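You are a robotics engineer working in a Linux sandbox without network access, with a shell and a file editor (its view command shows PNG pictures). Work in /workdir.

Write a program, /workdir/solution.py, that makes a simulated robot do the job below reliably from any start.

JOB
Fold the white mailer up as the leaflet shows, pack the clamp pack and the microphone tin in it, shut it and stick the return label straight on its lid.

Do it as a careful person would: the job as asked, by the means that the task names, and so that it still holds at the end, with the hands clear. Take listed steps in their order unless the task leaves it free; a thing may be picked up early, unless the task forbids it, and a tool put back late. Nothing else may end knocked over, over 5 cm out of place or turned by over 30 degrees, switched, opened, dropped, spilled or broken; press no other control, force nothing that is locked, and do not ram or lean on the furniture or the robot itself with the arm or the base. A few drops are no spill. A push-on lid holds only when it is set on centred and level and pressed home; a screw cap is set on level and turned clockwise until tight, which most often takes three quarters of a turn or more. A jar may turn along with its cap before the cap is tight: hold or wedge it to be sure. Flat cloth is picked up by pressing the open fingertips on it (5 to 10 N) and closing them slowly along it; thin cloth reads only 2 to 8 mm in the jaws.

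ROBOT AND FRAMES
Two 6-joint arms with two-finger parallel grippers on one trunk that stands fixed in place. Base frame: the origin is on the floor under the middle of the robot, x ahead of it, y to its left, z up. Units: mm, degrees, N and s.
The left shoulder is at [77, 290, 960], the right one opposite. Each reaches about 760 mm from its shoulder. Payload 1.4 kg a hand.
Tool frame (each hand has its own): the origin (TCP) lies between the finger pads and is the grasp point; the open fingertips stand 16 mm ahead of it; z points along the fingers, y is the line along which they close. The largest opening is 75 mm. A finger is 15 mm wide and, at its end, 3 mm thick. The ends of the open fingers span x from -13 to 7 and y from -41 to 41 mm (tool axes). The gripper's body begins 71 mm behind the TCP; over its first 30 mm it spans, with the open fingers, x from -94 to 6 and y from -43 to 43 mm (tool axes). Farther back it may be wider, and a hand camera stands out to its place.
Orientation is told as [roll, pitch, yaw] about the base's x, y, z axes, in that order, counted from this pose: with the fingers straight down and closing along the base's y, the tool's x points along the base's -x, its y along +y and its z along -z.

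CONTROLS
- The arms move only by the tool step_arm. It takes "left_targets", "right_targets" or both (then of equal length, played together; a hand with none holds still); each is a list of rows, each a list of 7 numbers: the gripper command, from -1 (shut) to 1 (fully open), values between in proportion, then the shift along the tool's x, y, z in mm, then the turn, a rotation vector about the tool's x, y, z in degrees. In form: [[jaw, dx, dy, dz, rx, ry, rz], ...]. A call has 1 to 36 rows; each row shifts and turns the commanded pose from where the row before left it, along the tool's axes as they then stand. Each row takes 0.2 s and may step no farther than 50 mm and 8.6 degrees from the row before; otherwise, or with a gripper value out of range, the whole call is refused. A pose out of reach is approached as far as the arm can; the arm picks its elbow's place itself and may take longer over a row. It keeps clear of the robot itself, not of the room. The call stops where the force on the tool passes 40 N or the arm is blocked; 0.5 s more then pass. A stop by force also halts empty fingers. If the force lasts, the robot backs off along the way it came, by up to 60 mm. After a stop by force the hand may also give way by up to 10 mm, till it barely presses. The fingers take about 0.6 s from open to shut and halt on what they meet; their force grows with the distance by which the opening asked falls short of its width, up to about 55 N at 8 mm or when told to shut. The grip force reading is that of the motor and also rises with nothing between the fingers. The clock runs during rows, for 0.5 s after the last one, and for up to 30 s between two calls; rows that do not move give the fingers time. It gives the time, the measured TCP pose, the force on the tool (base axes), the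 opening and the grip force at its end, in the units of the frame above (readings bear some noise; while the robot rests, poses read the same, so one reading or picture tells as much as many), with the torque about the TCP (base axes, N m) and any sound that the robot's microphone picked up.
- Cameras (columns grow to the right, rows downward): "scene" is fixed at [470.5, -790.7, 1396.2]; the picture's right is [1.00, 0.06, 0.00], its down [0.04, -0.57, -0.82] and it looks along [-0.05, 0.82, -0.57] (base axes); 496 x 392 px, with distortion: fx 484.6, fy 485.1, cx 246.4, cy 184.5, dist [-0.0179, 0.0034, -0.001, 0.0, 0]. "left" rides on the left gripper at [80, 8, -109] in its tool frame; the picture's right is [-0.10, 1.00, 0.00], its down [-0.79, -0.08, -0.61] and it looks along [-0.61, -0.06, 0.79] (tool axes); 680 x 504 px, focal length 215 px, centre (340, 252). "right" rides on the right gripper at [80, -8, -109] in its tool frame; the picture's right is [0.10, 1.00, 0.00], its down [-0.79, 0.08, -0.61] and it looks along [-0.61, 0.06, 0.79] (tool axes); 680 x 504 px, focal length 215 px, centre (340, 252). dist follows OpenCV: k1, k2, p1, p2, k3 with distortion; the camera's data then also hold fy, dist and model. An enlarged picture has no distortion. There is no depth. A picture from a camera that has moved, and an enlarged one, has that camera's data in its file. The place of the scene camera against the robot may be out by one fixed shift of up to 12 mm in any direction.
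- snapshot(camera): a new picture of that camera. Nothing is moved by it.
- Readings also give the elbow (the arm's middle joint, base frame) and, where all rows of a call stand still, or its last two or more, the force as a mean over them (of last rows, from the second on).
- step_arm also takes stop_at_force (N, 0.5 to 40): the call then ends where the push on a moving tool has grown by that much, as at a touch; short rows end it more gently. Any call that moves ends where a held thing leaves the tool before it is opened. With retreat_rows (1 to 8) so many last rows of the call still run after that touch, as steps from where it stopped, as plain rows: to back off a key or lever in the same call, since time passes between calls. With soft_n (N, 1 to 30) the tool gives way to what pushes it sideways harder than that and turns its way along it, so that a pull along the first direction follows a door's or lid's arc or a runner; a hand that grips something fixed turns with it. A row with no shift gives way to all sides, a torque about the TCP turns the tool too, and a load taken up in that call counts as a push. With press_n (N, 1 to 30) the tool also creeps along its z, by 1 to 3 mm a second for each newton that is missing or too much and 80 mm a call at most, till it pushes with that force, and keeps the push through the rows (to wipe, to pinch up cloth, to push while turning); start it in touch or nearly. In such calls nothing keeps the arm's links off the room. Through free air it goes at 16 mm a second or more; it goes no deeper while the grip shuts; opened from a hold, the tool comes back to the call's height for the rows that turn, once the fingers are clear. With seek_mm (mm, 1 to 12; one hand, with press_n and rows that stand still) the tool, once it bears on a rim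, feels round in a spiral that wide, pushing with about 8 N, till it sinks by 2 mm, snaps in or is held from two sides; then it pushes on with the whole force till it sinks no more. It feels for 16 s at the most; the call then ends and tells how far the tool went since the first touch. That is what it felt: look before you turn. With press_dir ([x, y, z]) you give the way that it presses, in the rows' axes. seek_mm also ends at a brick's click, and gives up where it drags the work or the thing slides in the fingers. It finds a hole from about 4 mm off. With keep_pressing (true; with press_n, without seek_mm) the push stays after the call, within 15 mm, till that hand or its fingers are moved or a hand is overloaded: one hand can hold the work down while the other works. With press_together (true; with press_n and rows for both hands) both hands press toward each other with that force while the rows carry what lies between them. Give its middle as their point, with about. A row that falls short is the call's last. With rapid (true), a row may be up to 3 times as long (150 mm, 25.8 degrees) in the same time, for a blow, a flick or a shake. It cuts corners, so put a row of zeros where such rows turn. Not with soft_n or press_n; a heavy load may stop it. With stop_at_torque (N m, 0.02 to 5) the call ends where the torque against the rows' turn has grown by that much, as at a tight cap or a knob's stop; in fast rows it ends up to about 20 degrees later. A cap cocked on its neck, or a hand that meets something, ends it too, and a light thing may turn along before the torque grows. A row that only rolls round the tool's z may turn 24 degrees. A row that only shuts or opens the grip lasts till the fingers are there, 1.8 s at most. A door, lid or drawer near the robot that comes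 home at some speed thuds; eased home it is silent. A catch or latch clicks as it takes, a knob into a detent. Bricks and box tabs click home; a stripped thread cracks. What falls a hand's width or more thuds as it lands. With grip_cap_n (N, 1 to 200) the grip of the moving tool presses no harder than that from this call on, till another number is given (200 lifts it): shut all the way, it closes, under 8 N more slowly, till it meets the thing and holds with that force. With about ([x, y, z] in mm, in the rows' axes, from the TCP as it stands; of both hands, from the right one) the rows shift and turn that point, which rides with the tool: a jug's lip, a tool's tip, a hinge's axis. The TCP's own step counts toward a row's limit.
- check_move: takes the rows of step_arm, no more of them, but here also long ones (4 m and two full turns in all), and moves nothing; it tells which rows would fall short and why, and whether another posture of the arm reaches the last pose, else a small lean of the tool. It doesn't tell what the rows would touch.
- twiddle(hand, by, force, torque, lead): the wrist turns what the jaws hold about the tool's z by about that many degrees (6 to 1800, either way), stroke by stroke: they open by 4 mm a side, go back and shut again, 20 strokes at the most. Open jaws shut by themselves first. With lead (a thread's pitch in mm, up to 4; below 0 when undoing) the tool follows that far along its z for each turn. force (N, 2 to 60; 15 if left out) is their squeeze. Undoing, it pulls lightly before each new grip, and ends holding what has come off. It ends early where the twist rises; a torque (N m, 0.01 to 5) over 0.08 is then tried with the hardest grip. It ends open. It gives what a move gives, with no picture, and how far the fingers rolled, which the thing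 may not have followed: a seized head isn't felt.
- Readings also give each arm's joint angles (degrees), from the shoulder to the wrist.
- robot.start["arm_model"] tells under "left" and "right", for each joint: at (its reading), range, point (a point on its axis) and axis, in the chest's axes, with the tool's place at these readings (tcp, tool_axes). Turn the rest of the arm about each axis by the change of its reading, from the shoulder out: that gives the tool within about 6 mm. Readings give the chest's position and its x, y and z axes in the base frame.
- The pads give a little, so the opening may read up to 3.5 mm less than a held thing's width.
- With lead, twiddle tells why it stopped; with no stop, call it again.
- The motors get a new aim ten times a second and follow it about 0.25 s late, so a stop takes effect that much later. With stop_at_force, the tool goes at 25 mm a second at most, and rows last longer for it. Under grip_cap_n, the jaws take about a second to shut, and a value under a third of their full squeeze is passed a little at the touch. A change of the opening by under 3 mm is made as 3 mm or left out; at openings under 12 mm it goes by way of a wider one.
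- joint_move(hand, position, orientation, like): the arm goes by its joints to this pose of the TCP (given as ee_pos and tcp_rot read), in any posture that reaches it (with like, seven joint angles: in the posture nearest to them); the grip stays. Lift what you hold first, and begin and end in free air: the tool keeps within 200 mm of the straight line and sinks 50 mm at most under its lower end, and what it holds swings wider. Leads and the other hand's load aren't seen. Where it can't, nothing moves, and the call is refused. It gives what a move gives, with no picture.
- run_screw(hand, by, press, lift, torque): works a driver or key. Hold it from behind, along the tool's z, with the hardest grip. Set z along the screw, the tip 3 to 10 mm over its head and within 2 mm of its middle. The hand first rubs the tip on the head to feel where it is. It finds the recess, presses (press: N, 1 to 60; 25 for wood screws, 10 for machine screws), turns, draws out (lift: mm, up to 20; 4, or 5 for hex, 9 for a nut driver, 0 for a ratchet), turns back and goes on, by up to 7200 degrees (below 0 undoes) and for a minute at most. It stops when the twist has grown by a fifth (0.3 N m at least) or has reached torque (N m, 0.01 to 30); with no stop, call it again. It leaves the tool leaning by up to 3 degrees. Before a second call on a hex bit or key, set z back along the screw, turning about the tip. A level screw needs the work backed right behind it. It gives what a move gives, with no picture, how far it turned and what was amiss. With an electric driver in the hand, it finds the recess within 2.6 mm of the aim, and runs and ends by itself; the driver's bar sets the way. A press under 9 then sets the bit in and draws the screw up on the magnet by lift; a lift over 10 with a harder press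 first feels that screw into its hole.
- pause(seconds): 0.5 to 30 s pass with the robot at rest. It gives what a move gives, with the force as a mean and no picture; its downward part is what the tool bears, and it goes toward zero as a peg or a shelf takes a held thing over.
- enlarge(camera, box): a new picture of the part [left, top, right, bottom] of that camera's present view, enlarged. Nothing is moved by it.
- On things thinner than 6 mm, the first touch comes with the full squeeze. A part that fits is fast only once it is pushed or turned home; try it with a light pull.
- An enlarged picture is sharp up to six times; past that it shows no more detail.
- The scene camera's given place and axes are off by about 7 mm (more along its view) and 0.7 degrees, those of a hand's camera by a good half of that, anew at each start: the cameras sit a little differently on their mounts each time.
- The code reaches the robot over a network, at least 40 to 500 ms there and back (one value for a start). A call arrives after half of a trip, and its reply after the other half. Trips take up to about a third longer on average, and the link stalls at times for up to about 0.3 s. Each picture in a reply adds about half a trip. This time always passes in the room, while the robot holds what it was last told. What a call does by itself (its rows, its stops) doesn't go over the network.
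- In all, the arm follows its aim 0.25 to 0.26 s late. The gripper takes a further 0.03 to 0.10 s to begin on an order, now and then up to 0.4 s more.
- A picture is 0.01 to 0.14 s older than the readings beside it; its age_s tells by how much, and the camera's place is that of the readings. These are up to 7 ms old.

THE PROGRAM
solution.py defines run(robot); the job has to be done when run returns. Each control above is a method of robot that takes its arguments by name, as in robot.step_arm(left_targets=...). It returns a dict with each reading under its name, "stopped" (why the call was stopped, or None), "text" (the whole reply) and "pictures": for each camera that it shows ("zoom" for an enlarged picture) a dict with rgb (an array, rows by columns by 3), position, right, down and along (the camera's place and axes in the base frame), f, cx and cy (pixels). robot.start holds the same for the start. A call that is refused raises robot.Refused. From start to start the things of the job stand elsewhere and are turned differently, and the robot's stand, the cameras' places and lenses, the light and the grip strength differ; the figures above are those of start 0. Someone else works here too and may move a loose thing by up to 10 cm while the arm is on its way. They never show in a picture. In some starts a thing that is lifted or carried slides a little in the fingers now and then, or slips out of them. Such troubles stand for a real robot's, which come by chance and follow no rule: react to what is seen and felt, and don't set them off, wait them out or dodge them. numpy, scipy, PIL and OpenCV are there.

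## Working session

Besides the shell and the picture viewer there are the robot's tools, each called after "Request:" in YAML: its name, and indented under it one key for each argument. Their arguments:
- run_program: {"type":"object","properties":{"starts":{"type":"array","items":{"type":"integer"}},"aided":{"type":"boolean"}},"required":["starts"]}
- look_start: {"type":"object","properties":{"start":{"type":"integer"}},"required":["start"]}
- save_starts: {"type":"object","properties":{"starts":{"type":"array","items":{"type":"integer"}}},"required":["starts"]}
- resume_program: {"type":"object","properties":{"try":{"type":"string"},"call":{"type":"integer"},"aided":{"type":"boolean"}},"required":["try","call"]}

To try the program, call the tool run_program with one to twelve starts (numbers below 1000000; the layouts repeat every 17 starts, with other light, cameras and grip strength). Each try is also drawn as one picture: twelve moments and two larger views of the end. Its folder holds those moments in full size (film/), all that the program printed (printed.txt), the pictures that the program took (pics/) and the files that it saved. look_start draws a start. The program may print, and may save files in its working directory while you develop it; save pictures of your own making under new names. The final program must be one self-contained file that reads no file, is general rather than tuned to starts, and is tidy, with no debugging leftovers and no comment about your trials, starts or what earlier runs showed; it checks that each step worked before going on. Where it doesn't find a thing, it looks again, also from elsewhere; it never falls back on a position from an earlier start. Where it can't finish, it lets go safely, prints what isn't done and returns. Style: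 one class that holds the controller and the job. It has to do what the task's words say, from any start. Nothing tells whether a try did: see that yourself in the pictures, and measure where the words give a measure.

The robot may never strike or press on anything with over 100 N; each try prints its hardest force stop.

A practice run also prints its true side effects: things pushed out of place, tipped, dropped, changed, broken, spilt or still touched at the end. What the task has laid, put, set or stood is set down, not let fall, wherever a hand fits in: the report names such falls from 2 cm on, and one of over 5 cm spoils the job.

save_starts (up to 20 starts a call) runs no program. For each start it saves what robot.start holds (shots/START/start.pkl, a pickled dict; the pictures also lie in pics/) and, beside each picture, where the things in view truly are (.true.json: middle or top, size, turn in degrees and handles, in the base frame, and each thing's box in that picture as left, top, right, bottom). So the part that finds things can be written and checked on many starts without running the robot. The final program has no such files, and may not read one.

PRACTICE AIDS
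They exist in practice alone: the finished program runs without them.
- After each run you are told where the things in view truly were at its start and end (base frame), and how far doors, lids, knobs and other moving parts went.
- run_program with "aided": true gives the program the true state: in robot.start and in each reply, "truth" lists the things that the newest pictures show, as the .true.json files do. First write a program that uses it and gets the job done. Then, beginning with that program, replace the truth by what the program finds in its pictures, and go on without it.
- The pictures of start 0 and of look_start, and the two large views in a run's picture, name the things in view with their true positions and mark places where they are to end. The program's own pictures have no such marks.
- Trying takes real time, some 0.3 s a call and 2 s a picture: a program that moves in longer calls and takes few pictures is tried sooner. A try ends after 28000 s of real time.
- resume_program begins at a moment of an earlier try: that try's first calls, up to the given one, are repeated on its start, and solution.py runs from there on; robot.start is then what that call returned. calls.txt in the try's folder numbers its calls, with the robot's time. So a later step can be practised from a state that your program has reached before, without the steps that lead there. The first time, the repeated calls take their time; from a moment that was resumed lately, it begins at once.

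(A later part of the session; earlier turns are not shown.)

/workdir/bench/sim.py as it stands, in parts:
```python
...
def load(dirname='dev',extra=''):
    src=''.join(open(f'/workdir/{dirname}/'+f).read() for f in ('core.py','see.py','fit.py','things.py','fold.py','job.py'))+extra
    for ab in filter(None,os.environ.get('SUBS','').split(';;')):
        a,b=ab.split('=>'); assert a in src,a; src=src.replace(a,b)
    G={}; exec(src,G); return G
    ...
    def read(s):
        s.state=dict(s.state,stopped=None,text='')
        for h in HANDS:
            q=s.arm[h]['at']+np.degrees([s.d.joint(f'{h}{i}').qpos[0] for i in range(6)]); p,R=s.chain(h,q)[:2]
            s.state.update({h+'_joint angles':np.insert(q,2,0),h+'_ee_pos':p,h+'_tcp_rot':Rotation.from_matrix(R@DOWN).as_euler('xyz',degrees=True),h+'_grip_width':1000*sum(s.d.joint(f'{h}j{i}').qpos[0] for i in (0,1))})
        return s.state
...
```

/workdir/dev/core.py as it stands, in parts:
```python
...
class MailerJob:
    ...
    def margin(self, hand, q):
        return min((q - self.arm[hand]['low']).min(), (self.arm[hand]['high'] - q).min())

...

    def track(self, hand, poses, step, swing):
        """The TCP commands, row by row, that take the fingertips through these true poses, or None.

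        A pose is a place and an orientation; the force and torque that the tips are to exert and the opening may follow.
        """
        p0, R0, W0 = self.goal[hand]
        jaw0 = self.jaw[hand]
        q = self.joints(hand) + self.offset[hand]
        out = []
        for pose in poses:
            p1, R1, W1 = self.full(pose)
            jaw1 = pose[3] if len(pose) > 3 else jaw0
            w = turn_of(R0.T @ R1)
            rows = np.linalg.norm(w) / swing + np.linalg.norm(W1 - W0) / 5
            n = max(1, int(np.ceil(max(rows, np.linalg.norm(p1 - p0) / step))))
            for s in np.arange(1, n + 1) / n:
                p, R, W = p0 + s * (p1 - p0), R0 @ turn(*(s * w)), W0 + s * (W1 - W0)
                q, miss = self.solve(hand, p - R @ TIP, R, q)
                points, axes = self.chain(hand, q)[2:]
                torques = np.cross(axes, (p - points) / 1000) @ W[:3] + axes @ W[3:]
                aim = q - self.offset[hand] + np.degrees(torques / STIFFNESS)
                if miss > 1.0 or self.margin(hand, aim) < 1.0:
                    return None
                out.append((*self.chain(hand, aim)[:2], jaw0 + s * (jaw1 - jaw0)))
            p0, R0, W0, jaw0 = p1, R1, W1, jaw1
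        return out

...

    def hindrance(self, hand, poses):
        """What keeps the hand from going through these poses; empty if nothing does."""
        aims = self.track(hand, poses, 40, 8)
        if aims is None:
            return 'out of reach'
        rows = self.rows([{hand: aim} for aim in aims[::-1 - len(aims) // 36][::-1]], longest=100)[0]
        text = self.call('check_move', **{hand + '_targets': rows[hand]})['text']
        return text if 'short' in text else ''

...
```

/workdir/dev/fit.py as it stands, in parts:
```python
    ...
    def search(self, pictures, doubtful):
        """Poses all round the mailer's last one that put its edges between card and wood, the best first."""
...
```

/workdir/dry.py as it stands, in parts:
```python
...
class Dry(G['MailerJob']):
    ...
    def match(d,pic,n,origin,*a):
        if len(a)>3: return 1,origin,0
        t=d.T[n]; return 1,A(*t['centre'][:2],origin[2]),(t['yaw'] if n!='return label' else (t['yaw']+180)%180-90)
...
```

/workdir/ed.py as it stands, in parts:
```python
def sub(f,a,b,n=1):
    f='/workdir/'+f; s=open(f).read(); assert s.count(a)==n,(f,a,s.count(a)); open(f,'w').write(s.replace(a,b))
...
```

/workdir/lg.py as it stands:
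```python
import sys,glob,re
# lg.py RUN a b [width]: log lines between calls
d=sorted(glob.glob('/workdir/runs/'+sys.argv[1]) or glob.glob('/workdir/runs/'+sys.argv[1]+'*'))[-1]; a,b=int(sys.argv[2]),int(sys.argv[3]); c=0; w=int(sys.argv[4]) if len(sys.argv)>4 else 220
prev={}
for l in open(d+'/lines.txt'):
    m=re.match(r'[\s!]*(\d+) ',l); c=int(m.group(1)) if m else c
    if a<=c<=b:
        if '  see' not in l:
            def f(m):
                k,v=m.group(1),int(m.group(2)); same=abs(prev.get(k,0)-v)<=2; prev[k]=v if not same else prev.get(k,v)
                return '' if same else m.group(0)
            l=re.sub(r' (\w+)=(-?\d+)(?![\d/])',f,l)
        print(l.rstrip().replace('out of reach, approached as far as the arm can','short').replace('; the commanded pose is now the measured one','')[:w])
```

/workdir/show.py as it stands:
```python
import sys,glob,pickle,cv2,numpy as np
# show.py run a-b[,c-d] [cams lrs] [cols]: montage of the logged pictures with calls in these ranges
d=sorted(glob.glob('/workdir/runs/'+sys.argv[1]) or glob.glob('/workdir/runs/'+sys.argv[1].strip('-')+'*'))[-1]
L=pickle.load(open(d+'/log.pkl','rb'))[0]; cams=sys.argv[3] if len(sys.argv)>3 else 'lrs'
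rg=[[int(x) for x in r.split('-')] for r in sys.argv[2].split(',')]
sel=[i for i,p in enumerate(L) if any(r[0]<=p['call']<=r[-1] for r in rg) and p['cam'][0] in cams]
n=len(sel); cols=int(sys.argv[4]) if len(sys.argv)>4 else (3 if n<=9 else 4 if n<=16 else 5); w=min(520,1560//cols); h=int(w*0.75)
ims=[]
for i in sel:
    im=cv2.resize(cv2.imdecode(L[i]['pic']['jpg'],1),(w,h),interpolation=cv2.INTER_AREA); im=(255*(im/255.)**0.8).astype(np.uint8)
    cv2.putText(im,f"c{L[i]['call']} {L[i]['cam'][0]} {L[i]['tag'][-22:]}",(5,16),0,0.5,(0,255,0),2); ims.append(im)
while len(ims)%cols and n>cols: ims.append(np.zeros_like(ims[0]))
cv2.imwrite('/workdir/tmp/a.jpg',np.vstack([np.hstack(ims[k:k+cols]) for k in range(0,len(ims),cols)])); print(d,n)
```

View /workdir/runs/093_start152/film.png

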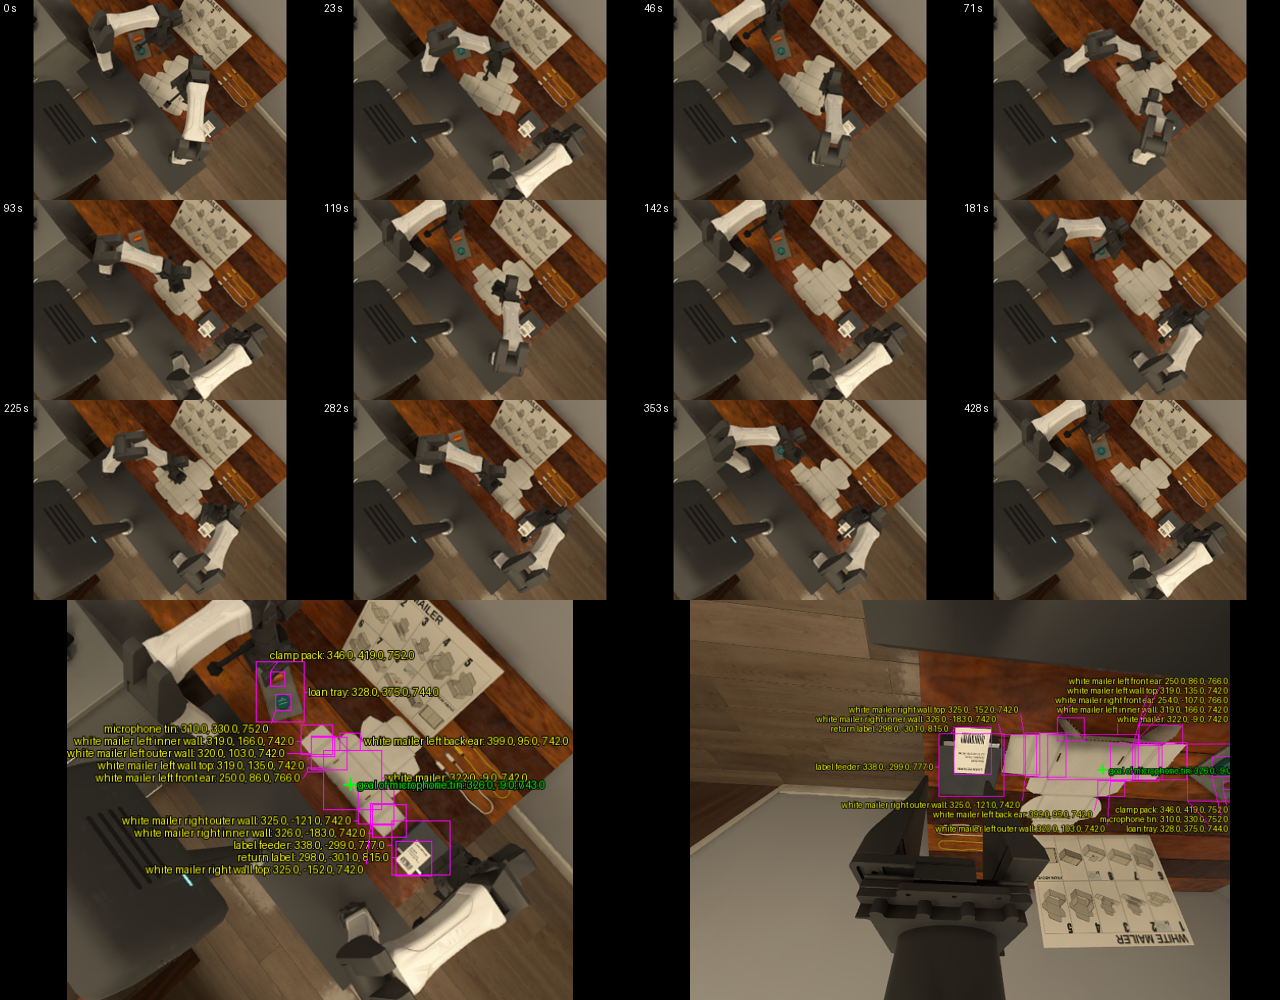

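```bash
cd /workdir; python3 - <<'EOF'
import pickle
R=pickle.load(open('tmp/rooms.pkl','rb')); print(type(R),len(R))
EOF
time python3 dry.py 16 12 2>&1 | cut -c1-150; cat hs.py; python3 hs.py 093_start152 240 246
```

```text
<class 'dict'> 17
16 <module> target [324. -14. 740.] from [272.   2. 740.] 23.0
16 <module> target [324. -14. 740.] from [324. -14. 740.] 0.0
16 prise_front    dodge right 3
16 prise_front    dodge right 3
16 attempt    dodge right 9
16 attempt    dodge right 3
16 front_ear    dodge right 6
16 front_ear    dodge left 6
take_bearings calibrate:60 ljoint 16:8
take_bearings calibrate:60 rjoint 16:8
steer steer:919 ljoint 16:11
square_blank calibrate:60 ljoint 16:8
square_blank calibrate:60 rjoint 16:8
prise_front prise:951 rboard 16:5
prise_front prise:951 rjoint 16:12
prise_front prise:955 rboard 16:5
fold_up raise_front:977 rboard 16:8
fold_up raise_front:978 rarm 16:1
fold_up raise_front:978 rboard 16:6
raise_front sweep:878 rarm 16:-4
fold_up raise_front:983 rarm 16:-9
fold_up raise_front:983 rfeeder 16:10
fold_up raise_front:987 rfeeder 16:10
fold_up raise_front:989 rarm 16:-7
raise_front lift:899 rarm 16:5
raise_front lift:899 larm 16:-8
raise_front lift:899 l:Lo 16:-2
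raise_front lift:899 l:base 16:-0
front_ear fold_ear:1067 rarm 16:-12
front_ear fold_ear:1067 rboard 16:5
fold_ear sweep:878 rarm 16:1
front_ear fold_ear:1067 larm 16:-11
front_ear fold_ear:1067 lboard 16:5
fold_ear sweep:878 larm 16:1
back_ear crease_ear:1080 rfeeder 16:3
back_ear crease_ear:1085 rfeeder 16:10
back_ear crease_ear:1086 larm 16:1
back_ear crease_ear:1081 rfeeder 16:6
back_ear crease_ear:1082 rfeeder 16:2
back_ear crease_ear:1086 rarm 16:1
inspect aside:860 l:flap 16:10
hold_for_side grip:1025 lboard 16:7
hold_for_side release:1052 rarm 16:11
inspect aside:860 r:flap 16:10
fold_up release:1053 lboard 16:10
wing crease:1196 larm 16:10
wing crease:1196 rarm 16:10
crease_flap over_flap:1634 l:Lo 16:2
crease_flap crease:1196 rarm 16:-2
crease_flap crease:1198 rarm 16:-2
shut back_up:1225 l:lid 16:5
shut back_up:1226 l:lid 16:5
shut back_up:1226 l:Lo 16:-5
fold_flap guide:316 r:flap 16:-6
fold_flap guide:316 r:lid 16:7
lead_in guide:316 r:lid 16:-0
press_lid lift:899 l:lid 16:-1
label stick_label:1405 r:lid 16:9
label stick_label:1410 l:lid 16:2
label stick_label:1410 l:B 16:-1
label stick_label:1412 r:lid 16:7
stick_label lift:899 l:lid 16:3
experiment work:1694 ljoint 16:8
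experiment work:1694 rjoint 16:8
import sys,glob,pickle,zlib,numpy as np
# hs.py RUN a b : tip, goal per move
G={}; exec(''.join(open('/workdir/dev/'+f).read() for f in ('core.py','see.py','fit.py','things.py','fold.py','job.py')),G); J=G['MailerJob']; turn_of=G['turn_of']
d=sorted(glob.glob('/workdir/runs/'+sys.argv[1]))[-1]; S=pickle.load(open(d+'/snap.pkl','rb')); f=lambda a:','.join('%.0f'%x for x in a); last={}
for c in sorted(S):
    if int(sys.argv[2])<=c<=int(sys.argv[3]):
        s=J.__new__(J); s.__dict__.update(pickle.loads(zlib.decompress(S[c][0]))); o=''
        for h in ('left','right'):
            t=s.local(s.tip(h)[0]); x=f"{h[0].upper()}({f(t)}) d({f(s.local(s.goal[h][0])-t)}) F({f(s.box_R.T@np.array(s.state[h+'_ft_force']))}) w{s.width(h):.0f}"
            if h not in last or np.abs(last[h]-t).max()>2: o+=' '+x; last[h]=t
        if o: print(c,o,'@',f(s.box_p[:2]),'%.0f'%turn_of(s.box_R)[2])
240  L(-47,45,36) d(1,3,-1) F(1,-2,-1) w3 R(-13,-214,137) d(0,2,-2) F(3,-1,1) w0 @ 315,-9 1
242  L(-55,45,35) d(-1,3,-5) F(1,-2,8) w3 @ 315,-9 1
245  R(-94,-100,57) d(0,0,0) F(-0,1,2) w0 @ 315,-9 1
real	0m6.900s
user	0m7.045s
sys	0m0.058s
```

```bash
cd /workdir; cat > tmp/rolls.py <<'EOF'
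import sys,glob,re
for d in sorted(sum([glob.glob('/workdir/runs/'+g) for g in sys.argv[1].split(',')],[])):
    try: L=open(d+'/lines.txt').read().split('\n')
    except: continue
    o='';n=0
    for l in L:
        m=re.match(r'\s*(\d+) (a|b|d|f|i|j|k|squeezed|open|pressed) ([LR])\(([-\d]+),([-\d]+),([-\d]+)\) d\(([-\d,]+)\).* w(\d+)(.*)',l)
        if 'click' in l and o: o+=' CLICK'
        if m:
            t,h=m.group(2),m.group(3); g=lambda k:(re.search(r' '+h+k+r'=(-?\d+)',l) or [0,'.'])[1]
            if t=='a':
                if o: print(o)
                o=f"{d.split('/')[-1].replace('_start',':'):8s}{h}"
            elif t!='b': o+=f" {t[0]}:{g('t')}/{g('i')}"+(f"({m.group(4)},{m.group(5).lstrip('-')},{m.group(6)})" if t in 'fi' else '')+(f"w{m.group(8)}" if t in('i','squeezed') else '')+(f"o{g('o')}" if t=='pressed' else '')
    if o: print(o)
EOF
python3 tmp/rolls.py '083_*,084_*,093_*' | awk 'length<150' | grep -v "f:[0-5]"
```

```text
083:119 L d:99/22 f:99/54(-12,71,28) CLICK i:81/100(-8,79,24)w9 j:83/97 s:84/97w9 o:83/96
083:119 R d:99/28 f:99/56(-15,73,28) CLICK i:81/99(-8,78,26)w10 j:82/98 s:82/98w9 o:82/97
083:121 L d:98/18 f:99/55(-6,70,29) CLICK i:80/100(-4,78,27)w10 j:80/100 s:81/100w9 o:81/99
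083:121 R d:99/35 f:99/58(-16,71,24) i:74/106(-7,76,23)w10 CLICK j:81/100 s:81/99w9 o:81/98
083:123 L d:99/29 f:99/58(-15,72,23) CLICK i:80/100(-9,80,21)w10 j:82/98 s:82/98w9 o:82/97
083:123 R d:99/32 f:99/59(-17,73,23) CLICK i:81/99(-11,78,20)w10 j:82/98 s:83/97w9 o:83/96
083:126 L d:98/17 f:99/56(-10,69,29) i:74/106(-7,79,26)w11 CLICK j:81/99 s:82/99w9 o:81/98
083:126 R d:99/27 f:99/55(-14,73,27) CLICK i:78/102(-9,80,25)w10 j:81/100 s:82/99w9 o:81/98
083:129 L d:98/12 f:99/48(-9,68,33) CLICK i:81/99(-6,80,28)w11 j:82/98 s:82/98w9 o:82/98
083:129 R d:99/33
083:129 R d:67/49 f:66/48(-8,35,57) i:66/48(-4,45,57)w11 j:63/51 s:62/52w0 o:62/52 p:85/40o12
083:129 R
083:129 R
083:129 R s:54/26w2 o:52/25 p:61/29o9
084:136 L d:99/19 f:99/56(-9,71,30) i:76/104(3,75,30)w10 CLICK j:82/98 s:83/98w9 o:82/97
084:136 R d:97/37 f:99/58(-13,71,26) CLICK i:80/100(-4,76,26)w10 j:82/99 s:82/98w9 o:82/97
084:137 L d:98/17 f:99/56(-10,69,30) i:79/101(-5,76,26)w10 CLICK j:83/97 s:83/97w9 o:83/96
084:137 R d:99/27 f:99/56(-12,72,28) CLICK i:79/101(-7,79,26)w10 j:80/100 s:81/100w9 o:81/98
084:139 L d:98/18 f:99/54(-8,68,29) i:77/103(-7,79,24)w10 CLICK j:80/100 s:82/99w9 o:81/98
084:139 R d:99/24 f:99/55(-8,73,29) i:77/103(-5,79,26)w10 CLICK j:82/99 s:82/98w9 o:82/97
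084:141 L d:98/14 f:99/57(-9,70,28) i:78/102(0,76,27)w9 j:76/104 s:77/104w9 o:78/101 CLICK p:92/87o90
084:141 R d:99/29 f:99/57(-10,72,28) i:78/102(-7,77,26)w10 CLICK j:81/100 s:81/99w9 o:81/98
084:142 L d:98/21 f:99/60(-9,72,28) i:80/100(-1,75,27)w10 CLICK j:82/98 s:82/98w9 o:82/97
084:142 R d:98/24 f:99/57(-9,71,28) CLICK i:80/100(-5,77,25)w10 j:83/98 s:83/98w9 o:83/97
084:144 L d:99/26 f:99/57(-11,70,28) i:78/102(-3,76,28)w10 CLICK j:81/100 s:81/99w9 o:81/98
084:144 R d:99/26 f:99/56(-10,70,28) CLICK i:80/101(-5,77,26)w9 j:79/101 s:79/101w9 o:79/100
093:138 L d:98/22 f:99/58(-6,70,28) i:76/104(1,74,27)w9 j:74/106 s:75/105w9 o:77/102 CLICK p:87/92o90
093:138 R d:99/26 f:99/57(-12,72,27) CLICK i:80/100(-6,78,25)w10 j:81/99 s:81/99w9 o:81/98
093:140 L d:98/16 f:99/58(-11,68,29) i:70/110(1,73,29)w9 j:68/112 s:68/112w9 o:68/91 p:52/68o52
093:146 L d:99/39 f:99/59(-13,75,24) i:76/105(-5,81,25)w8 j:75/106 s:75/106w9 o:77/102 CLICK p:85/94o90
093:148 L d:98/29 f:98/60(-13,70,26) i:77/104(-3,77,26)w10 CLICK j:80/100 s:81/100w9 o:80/99
093:148 R d:98/33 f:98/60(-11,73,26) i:80/101(-6,78,24)w10 CLICK j:83/97 s:83/97w9 o:83/96
093:149 L d:98/12 f:99/56(-9,70,29) CLICK i:80/100(-5,76,26)w10 j:84/97 s:84/96w9 o:84/96
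093:149 R d:99/20 f:99/55(-12,71,28) CLICK i:80/100(-8,80,25)w10 j:82/98 s:82/98w9 o:82/97
```

```bash
cd /workdir; python3 lg.py 093_start148 578 640 200; python3 hs.py 093_start148 580 625; grep -E "^ *(58[0-9]|61[0-9])\b" runs/093_start148/calls.txt | cut -c1-120
```

```text
584   see q0.36 moved 2 err 0,-1,0 lid=92/91 flap=85/88
584 > lid @395,38,0 F=89 B=91 lid=91 flap=88 LFe=90 RFe=89 LBe=90 RBe=90 Lo=90 Ro=90 Lt=80 Rt=83 Li=99 Ri=96 Lw=91 Rw=91 |box 0,-1,1 y0 t0
586   match return label 0.73 err [-1.9 -3.3  0.5] true yaw -96 tilt 0
   find return label 0.73 [ 360.  -308.   815.5] 176
   warmth 0.0 -0.0057867356
589 trouble in stick_label: a pose is out of reach L(-7,211,137) d(0,1,-2) r(-0,0,0) F(-2,-1,0) w0 R(-83,-341,99) d(-3,-2,-2) r(-0,0,0) F(0,-1,2) w44 |box 0,-1,1 y0 t0
603   see q0.40 moved 1 err -0,0,0 lid=92/91
   on lid 0.001 6.5227675
605   match return label 0.73 err [-1.9 -3.3  0.5] true yaw -96 tilt 0
   find return label 0.73 [ 360.  -308.   815.5] 176
   warmth 0.0 -6.0078502e-05
611   match return label 0.81 err [-4.9 -3.3  0.5] true yaw -96 tilt 0
   refind 0.81 [-3.  0.  0.] -1
   ! 618 stopped in row 1 (right hand): the force on the tool passed its limit at 40 N (the readings are from after the stop); the commande
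618 trouble in stick_label: stopped in row 1 (right hand): the force on the tool passed its limit at 40 N (the readings are from after the stop) L(-11,210,137) d(0,0,0) r(0,0,0) F(0,0,1) w25 R(-61,-34
634   see q0.41 moved 1 err -0,1,-0 lid=91/91
   on lid 0.001 16.345093
636   match return label 0.76 err [-2.8 -3.3  0.5] true yaw -96 tilt 0
   find return label 0.76 [ 362.  -306.   815.5] 176
   warmth 0.0 0.03708762
636 trouble in stick_label: a pose is out of reach L(-10,210,136) d(1,0,-1) r(-0,0,1) F(-2,-0,-0) w50 R(3,-344,205) d(-0,-2,5) r(-0,-1,-0) F(2,1,-1) w0 |box -0,1,1 y-0 t0
581  L(-9,210,133) d(-1,-0,2) F(2,-0,0) w0 R(-8,-210,137) d(-2,-0,-2) F(-1,-1,1) w45 @ 396,39 -0
583  L(-11,209,137) d(1,1,-2) F(-1,-0,1) w0 @ 396,39 -0
584  L(-8,211,137) d(1,1,-2) F(-1,-0,1) w0 @ 395,38 0
585  R(5,-345,207) d(-1,-3,4) F(0,0,-1) w0 @ 395,38 0
589  R(-83,-341,99) d(-3,-2,-2) F(0,-1,2) w44 @ 395,38 0
591  L(-11,218,190) d(1,3,6) F(-0,-0,-2) w25 @ 395,38 0
595  R(-107,-339,151) d(-0,0,3) F(-0,-1,-2) w69 @ 395,38 0
596  L(-10,210,133) d(-0,0,2) F(2,0,0) w25 @ 395,38 0
598  L(-11,209,137) d(1,1,-2) F(-2,-1,-0) w25 @ 395,38 0
600  R(-10,-208,135) d(-0,-2,-0) F(-3,-0,1) w69 @ 395,38 0
602  R(-9,-209,139) d(-1,-1,-4) F(-3,1,1) w69 @ 395,38 0
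604  R(4,-344,205) d(-1,-3,5) F(-1,1,-1) w0 @ 395,37 0
608  R(-85,-340,98) d(-2,-1,-1) F(0,0,1) w44 @ 395,37 0
613  R(-71,-343,73) d(1,-0,1) F(-1,2,1) w44 @ 395,37 0
617  R(-67,-342,77) d(1,1,2) F(-0,1,-2) w44 @ 395,37 0
618  R(-61,-341,86) d(0,0,0) F(-2,2,3) w0 @ 395,37 0
620  L(-16,220,189) d(2,1,7) F(0,-2,-2) w50 @ 395,37 0
624  R(-90,-342,131) d(6,3,10) F(1,-2,-2) w25 @ 395,37 0
625  L(-10,210,133) d(-0,0,2) F(3,0,-1) w50 @ 395,37 0
580 896.3 s enlarge
581 900.6 s step_arm
582 900.7 s enlarge
583 904.0 s step_arm
584 904.1 s enlarge
585 909.9 s step_arm
586 909.9 s snapshot
587 910.5 s check_move
588 910.7 s check_move
589 914.5 s step_arm
610 942.1 s step_arm
611 942.2 s enlarge
612 942.4 s check_move
613 943.8 s step_arm
614 943.9 s check_move
615 944.9 s step_arm
616 945.0 s check_move
617 946.0 s step_arm
618 947.3 s step_arm
619 948.7 s step_arm
```

```bash
cd /workdir; python3 - <<'EOF'
import pickle,numpy as np
np.set_printoptions(precision=1,suppress=True,linewidth=200)
H,arm=pickle.load(open('runs/093_start148/hist.pkl','rb'))
print(arm['right']['low'],arm['right']['high'])
for h in H:
    if h['call'] in (589,608,613,617,618): print(h['call'],h['state']['right_joint angles'],h['state']['right_ft_force'],h['state']['right_ee_pos'],h['state']['right_elbow'])
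R=pickle.load(open('tmp/rooms.pkl','rb'))
for k in R:
    t=R[k][1]['return label']; print(k,t['centre'][:2],(t['yaw']+180)%180-90,end=' | ')
EOF
python3 show.py 093_start148 586-611 r 3
```

```text
[-148.  -88.    2.  -88.    2. -118.] [173. 118. 175.  88. 178. 118.]
589 [20.1, -24.8, 0.0, 172.7, -8.5, 106.2, -73.1] [0.4, -0.5, 2.1] [301.1, -304.2, 847.3] [-25.0, -330.9, 1200.0]
589 [20.1, -24.8, 0.0, 172.7, -8.5, 106.2, -73.1] [0.4, -0.5, 2.1] [301.1, -304.2, 847.3] [-25.0, -330.9, 1200.0]
608 [20.0, -25.0, 0.0, 172.8, -8.3, 106.3, -73.1] [0.3, 0.4, 1.3] [300.0, -304.9, 846.7] [-26.1, -331.1, 1199.1]
613 [17.6, -7.1, 0.0, 173.3, -26.7, 105.1, -74.6] [-1.4, 1.7, 1.3] [314.4, -307.5, 820.9] [48.1, -304.0, 1222.0]
617 [17.5, -7.7, 0.0, 172.2, -25.2, 105.0, -74.7] [-0.1, 1.1, -2.0] [318.8, -306.8, 824.3] [45.0, -305.1, 1222.0]
618 [18.2, -8.7, 0.0, 171.9, -25.6, 106.5, -74.7] [-2.3, 1.8, 3.4] [324.6, -305.7, 832.7] [41.1, -305.9, 1221.0]
0 [460.0, -315.0] -11.0 | 1 [355.0, -299.0] -2.0 | 2 [463.0, -249.0] 16.0 | 3 [570.0, -364.0] -13.0 | 4 [565.0, -445.0] 14.0 | 5 [531.0, -323.0] -28.0 | 6 [437.0, -373.0] 7.0 | 7 [430.0, -322.0] 2.0 | 8 [311.0, -373.0] -21.0 | 9 [431.0, -337.0] -8.0 | 10 [330.0, -317.0] 22.0 | 11 [330.0, -316.0] -32.0 | 12 [355.0, -312.0] -6.0 | 13 [417.0, -395.0] 21.0 | 14 [557.0, -340.0] -15.0 | 15 [360.0, -398.0] 15.0 | 16 [298.0, -301.0] 2.0 | /workdir/runs/093_start148 5
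```

View /workdir/tmp/a.jpg

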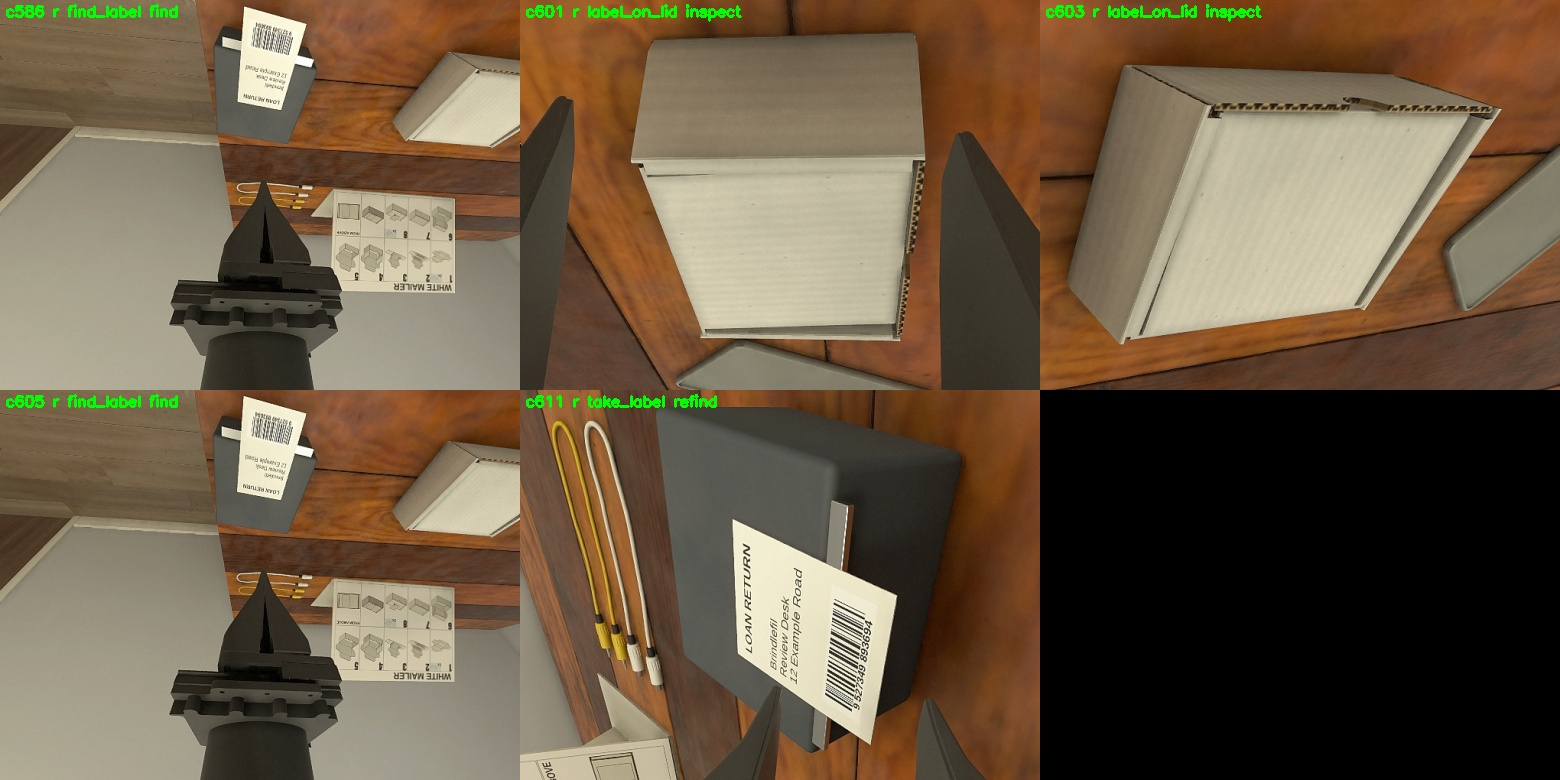

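```bash
cd /workdir; for r in 093_start138 093_start149 083_start126; do grep -E "pinch [LR]|refind|return label|warmth|laid|over R" runs/$r/lines.txt | tail -9 | cut -c1-120; done
```

```text
593   match return label 0.81 err [-2.9 -6.3  0.5] true yaw -79 tilt 0
   find return label 0.81 [ 454.  -260.   815.5] 16
   warmth -0.03929424 0.5037642
597   match return label 0.81 err [-1.6 -3.4  0.5] true yaw -79 tilt 0
   refind 0.81 [1. 3. 0.] -1
601 pinch R(4,-316,88) d(-6,-1,-8) r(0,2,-0) F(0,0,2) w0 lid=91 LFe=89 LBe=90 Lo=90 Ro=90 Lt=88 Rt=81 Li=91 Lw=91 |box 0
606   match return label 0.39 err [ 1.  -2.4 -7.3] true yaw -152 tilt 77
610 over R(11,4,130) d(4,2,-2) r(0,-0,0) F(-2,-3,0) w0 F=89 B=91 lid=91 flap=88 Lo=90 Lt=88 Rt=81 Li=91 Ri=98 Lw=91 Rw=9
611 laid R(-30,9,71) d(-1,-3,-7) r(-0,0,-0) F(0,1,1) w0 F=89 lid=92 flap=88 LFe=89 RFe=90 Lo=90 Lt=88 Rt=81 Li=91 Lw=91 
607   match return label 0.82 err [-0.6 -2.6  0.5] true yaw -74 tilt 0
   find return label 0.82 [ 404.  -404.   815.5] 20
   warmth -0.054353315 0.17294328
613   match return label 0.74 err [-2.5 -0.5  0.5] true yaw -74 tilt 0
   refind 0.74 [-2.  2.  0.] 0
616 pinch R(-55,-455,87) d(-0,6,-9) r(1,3,-0) F(-2,0,4) w0 F=89 lid=91 flap=88 LFe=89 LBe=90 Lo=90 Lt=84 Li=96 Lw=91 |bo
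621   match return label 0.38 err [ 2.4 -4.6 -7.1] true yaw -151 tilt 77
626 over R(11,7,130) d(5,2,-0) r(-1,0,-0) F(1,2,0) w0 F=89 B=91 lid=91 flap=88 LBe=90 Lo=90 Lt=84 Rt=82 Li=96 Lw=91 Rw=9
627 laid R(-31,5,74) d(0,4,-9) r(0,0,-0) F(0,1,2) w0 F=89 B=91 lid=92 flap=88 LFe=89 Lo=90 Lt=84 Rt=82 Li=96 Lw=91 Rw=91
568 laid R(-36,3,75) d(-6,-2,-13) r(-0,1,-1) F(-0,-1,4) w0 F=89 lid=92 flap=88 LFe=89 RFe=89 Ro=90 Lt=83 Rt=82 Li=97 Ri=
586   match return label 0.15 err [-2.4  8.8  1. ] true yaw -89 tilt 3
586   match return label 0.47 err [ -3.4 -30.2   1. ] true yaw -89 tilt 3
586   match return label 0.24 err [-3.4 -9.2  1. ] true yaw -89 tilt 3
586   match return label 0.47 err [-4.4 27.8  1. ] true yaw -89 tilt 3
607   match return label 0.41 err [ 9.  10.7  1. ] true yaw -89 tilt 3
607   match return label 0.49 err [ -4.  -30.3   1. ] true yaw -89 tilt 3
607   match return label 0.22 err [-5.  -7.3  1. ] true yaw -89 tilt 3
607   match return label 0.46 err [-5.  27.7  1. ] true yaw -89 tilt 3
```

```bash
cd /workdir; cat ed.py; cp -r dev dev093; python3 - <<'EOF'
from ed import *
# joint margins when choosing among stances
sub('core','def track(self, hand, poses, step, swing):','def track(self, hand, poses, step, swing, spare=1.0):')
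sub('core','self.margin(hand, aim) < 1.0:','self.margin(hand, aim) < spare:')
sub('core','''    def hindrance(self, hand, poses):
        """What keeps the hand from going through these poses; empty if nothing does."""
        aims = self.track(hand, poses, 40, 8)
        if aims is None:''','''    def hindrance(self, hand, poses):
        """What keeps the hand from going through these poses; empty if nothing does."""
        aims = self.track(hand, poses, 40, 8)
        if aims is None:''')
EOF
```

```text
def sub(f,a,b,n=1):
    f='/workdir/'+f; s=open(f).read(); assert s.count(a)==n,(f,a,s.count(a)); open(f,'w').write(s.replace(a,b))
def fn(f,name,new):
    """replace a method"""
    import re
    f='/workdir/'+f; s=open(f).read(); a=s.index('    def %s('%name)
    m=re.search(r'\n\n(    def |    @|    # ---)',s[a:]); b=a+m.start()+1 if m else len(s)
    open(f,'w').write(s[:a]+new.lstrip('\n')+s[b:])Traceback (most recent call last):
  File "<stdin>", line 3, in <module>
  File "/workdir/ed.py", line 2, in sub
    f='/workdir/'+f; s=open(f).read(); assert s.count(a)==n,(f,a,s.count(a)); open(f,'w').write(s.replace(a,b))
                       ~~~~^^^
FileNotFoundError: [Errno 2] No such file or directory: '/workdir/core'
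```

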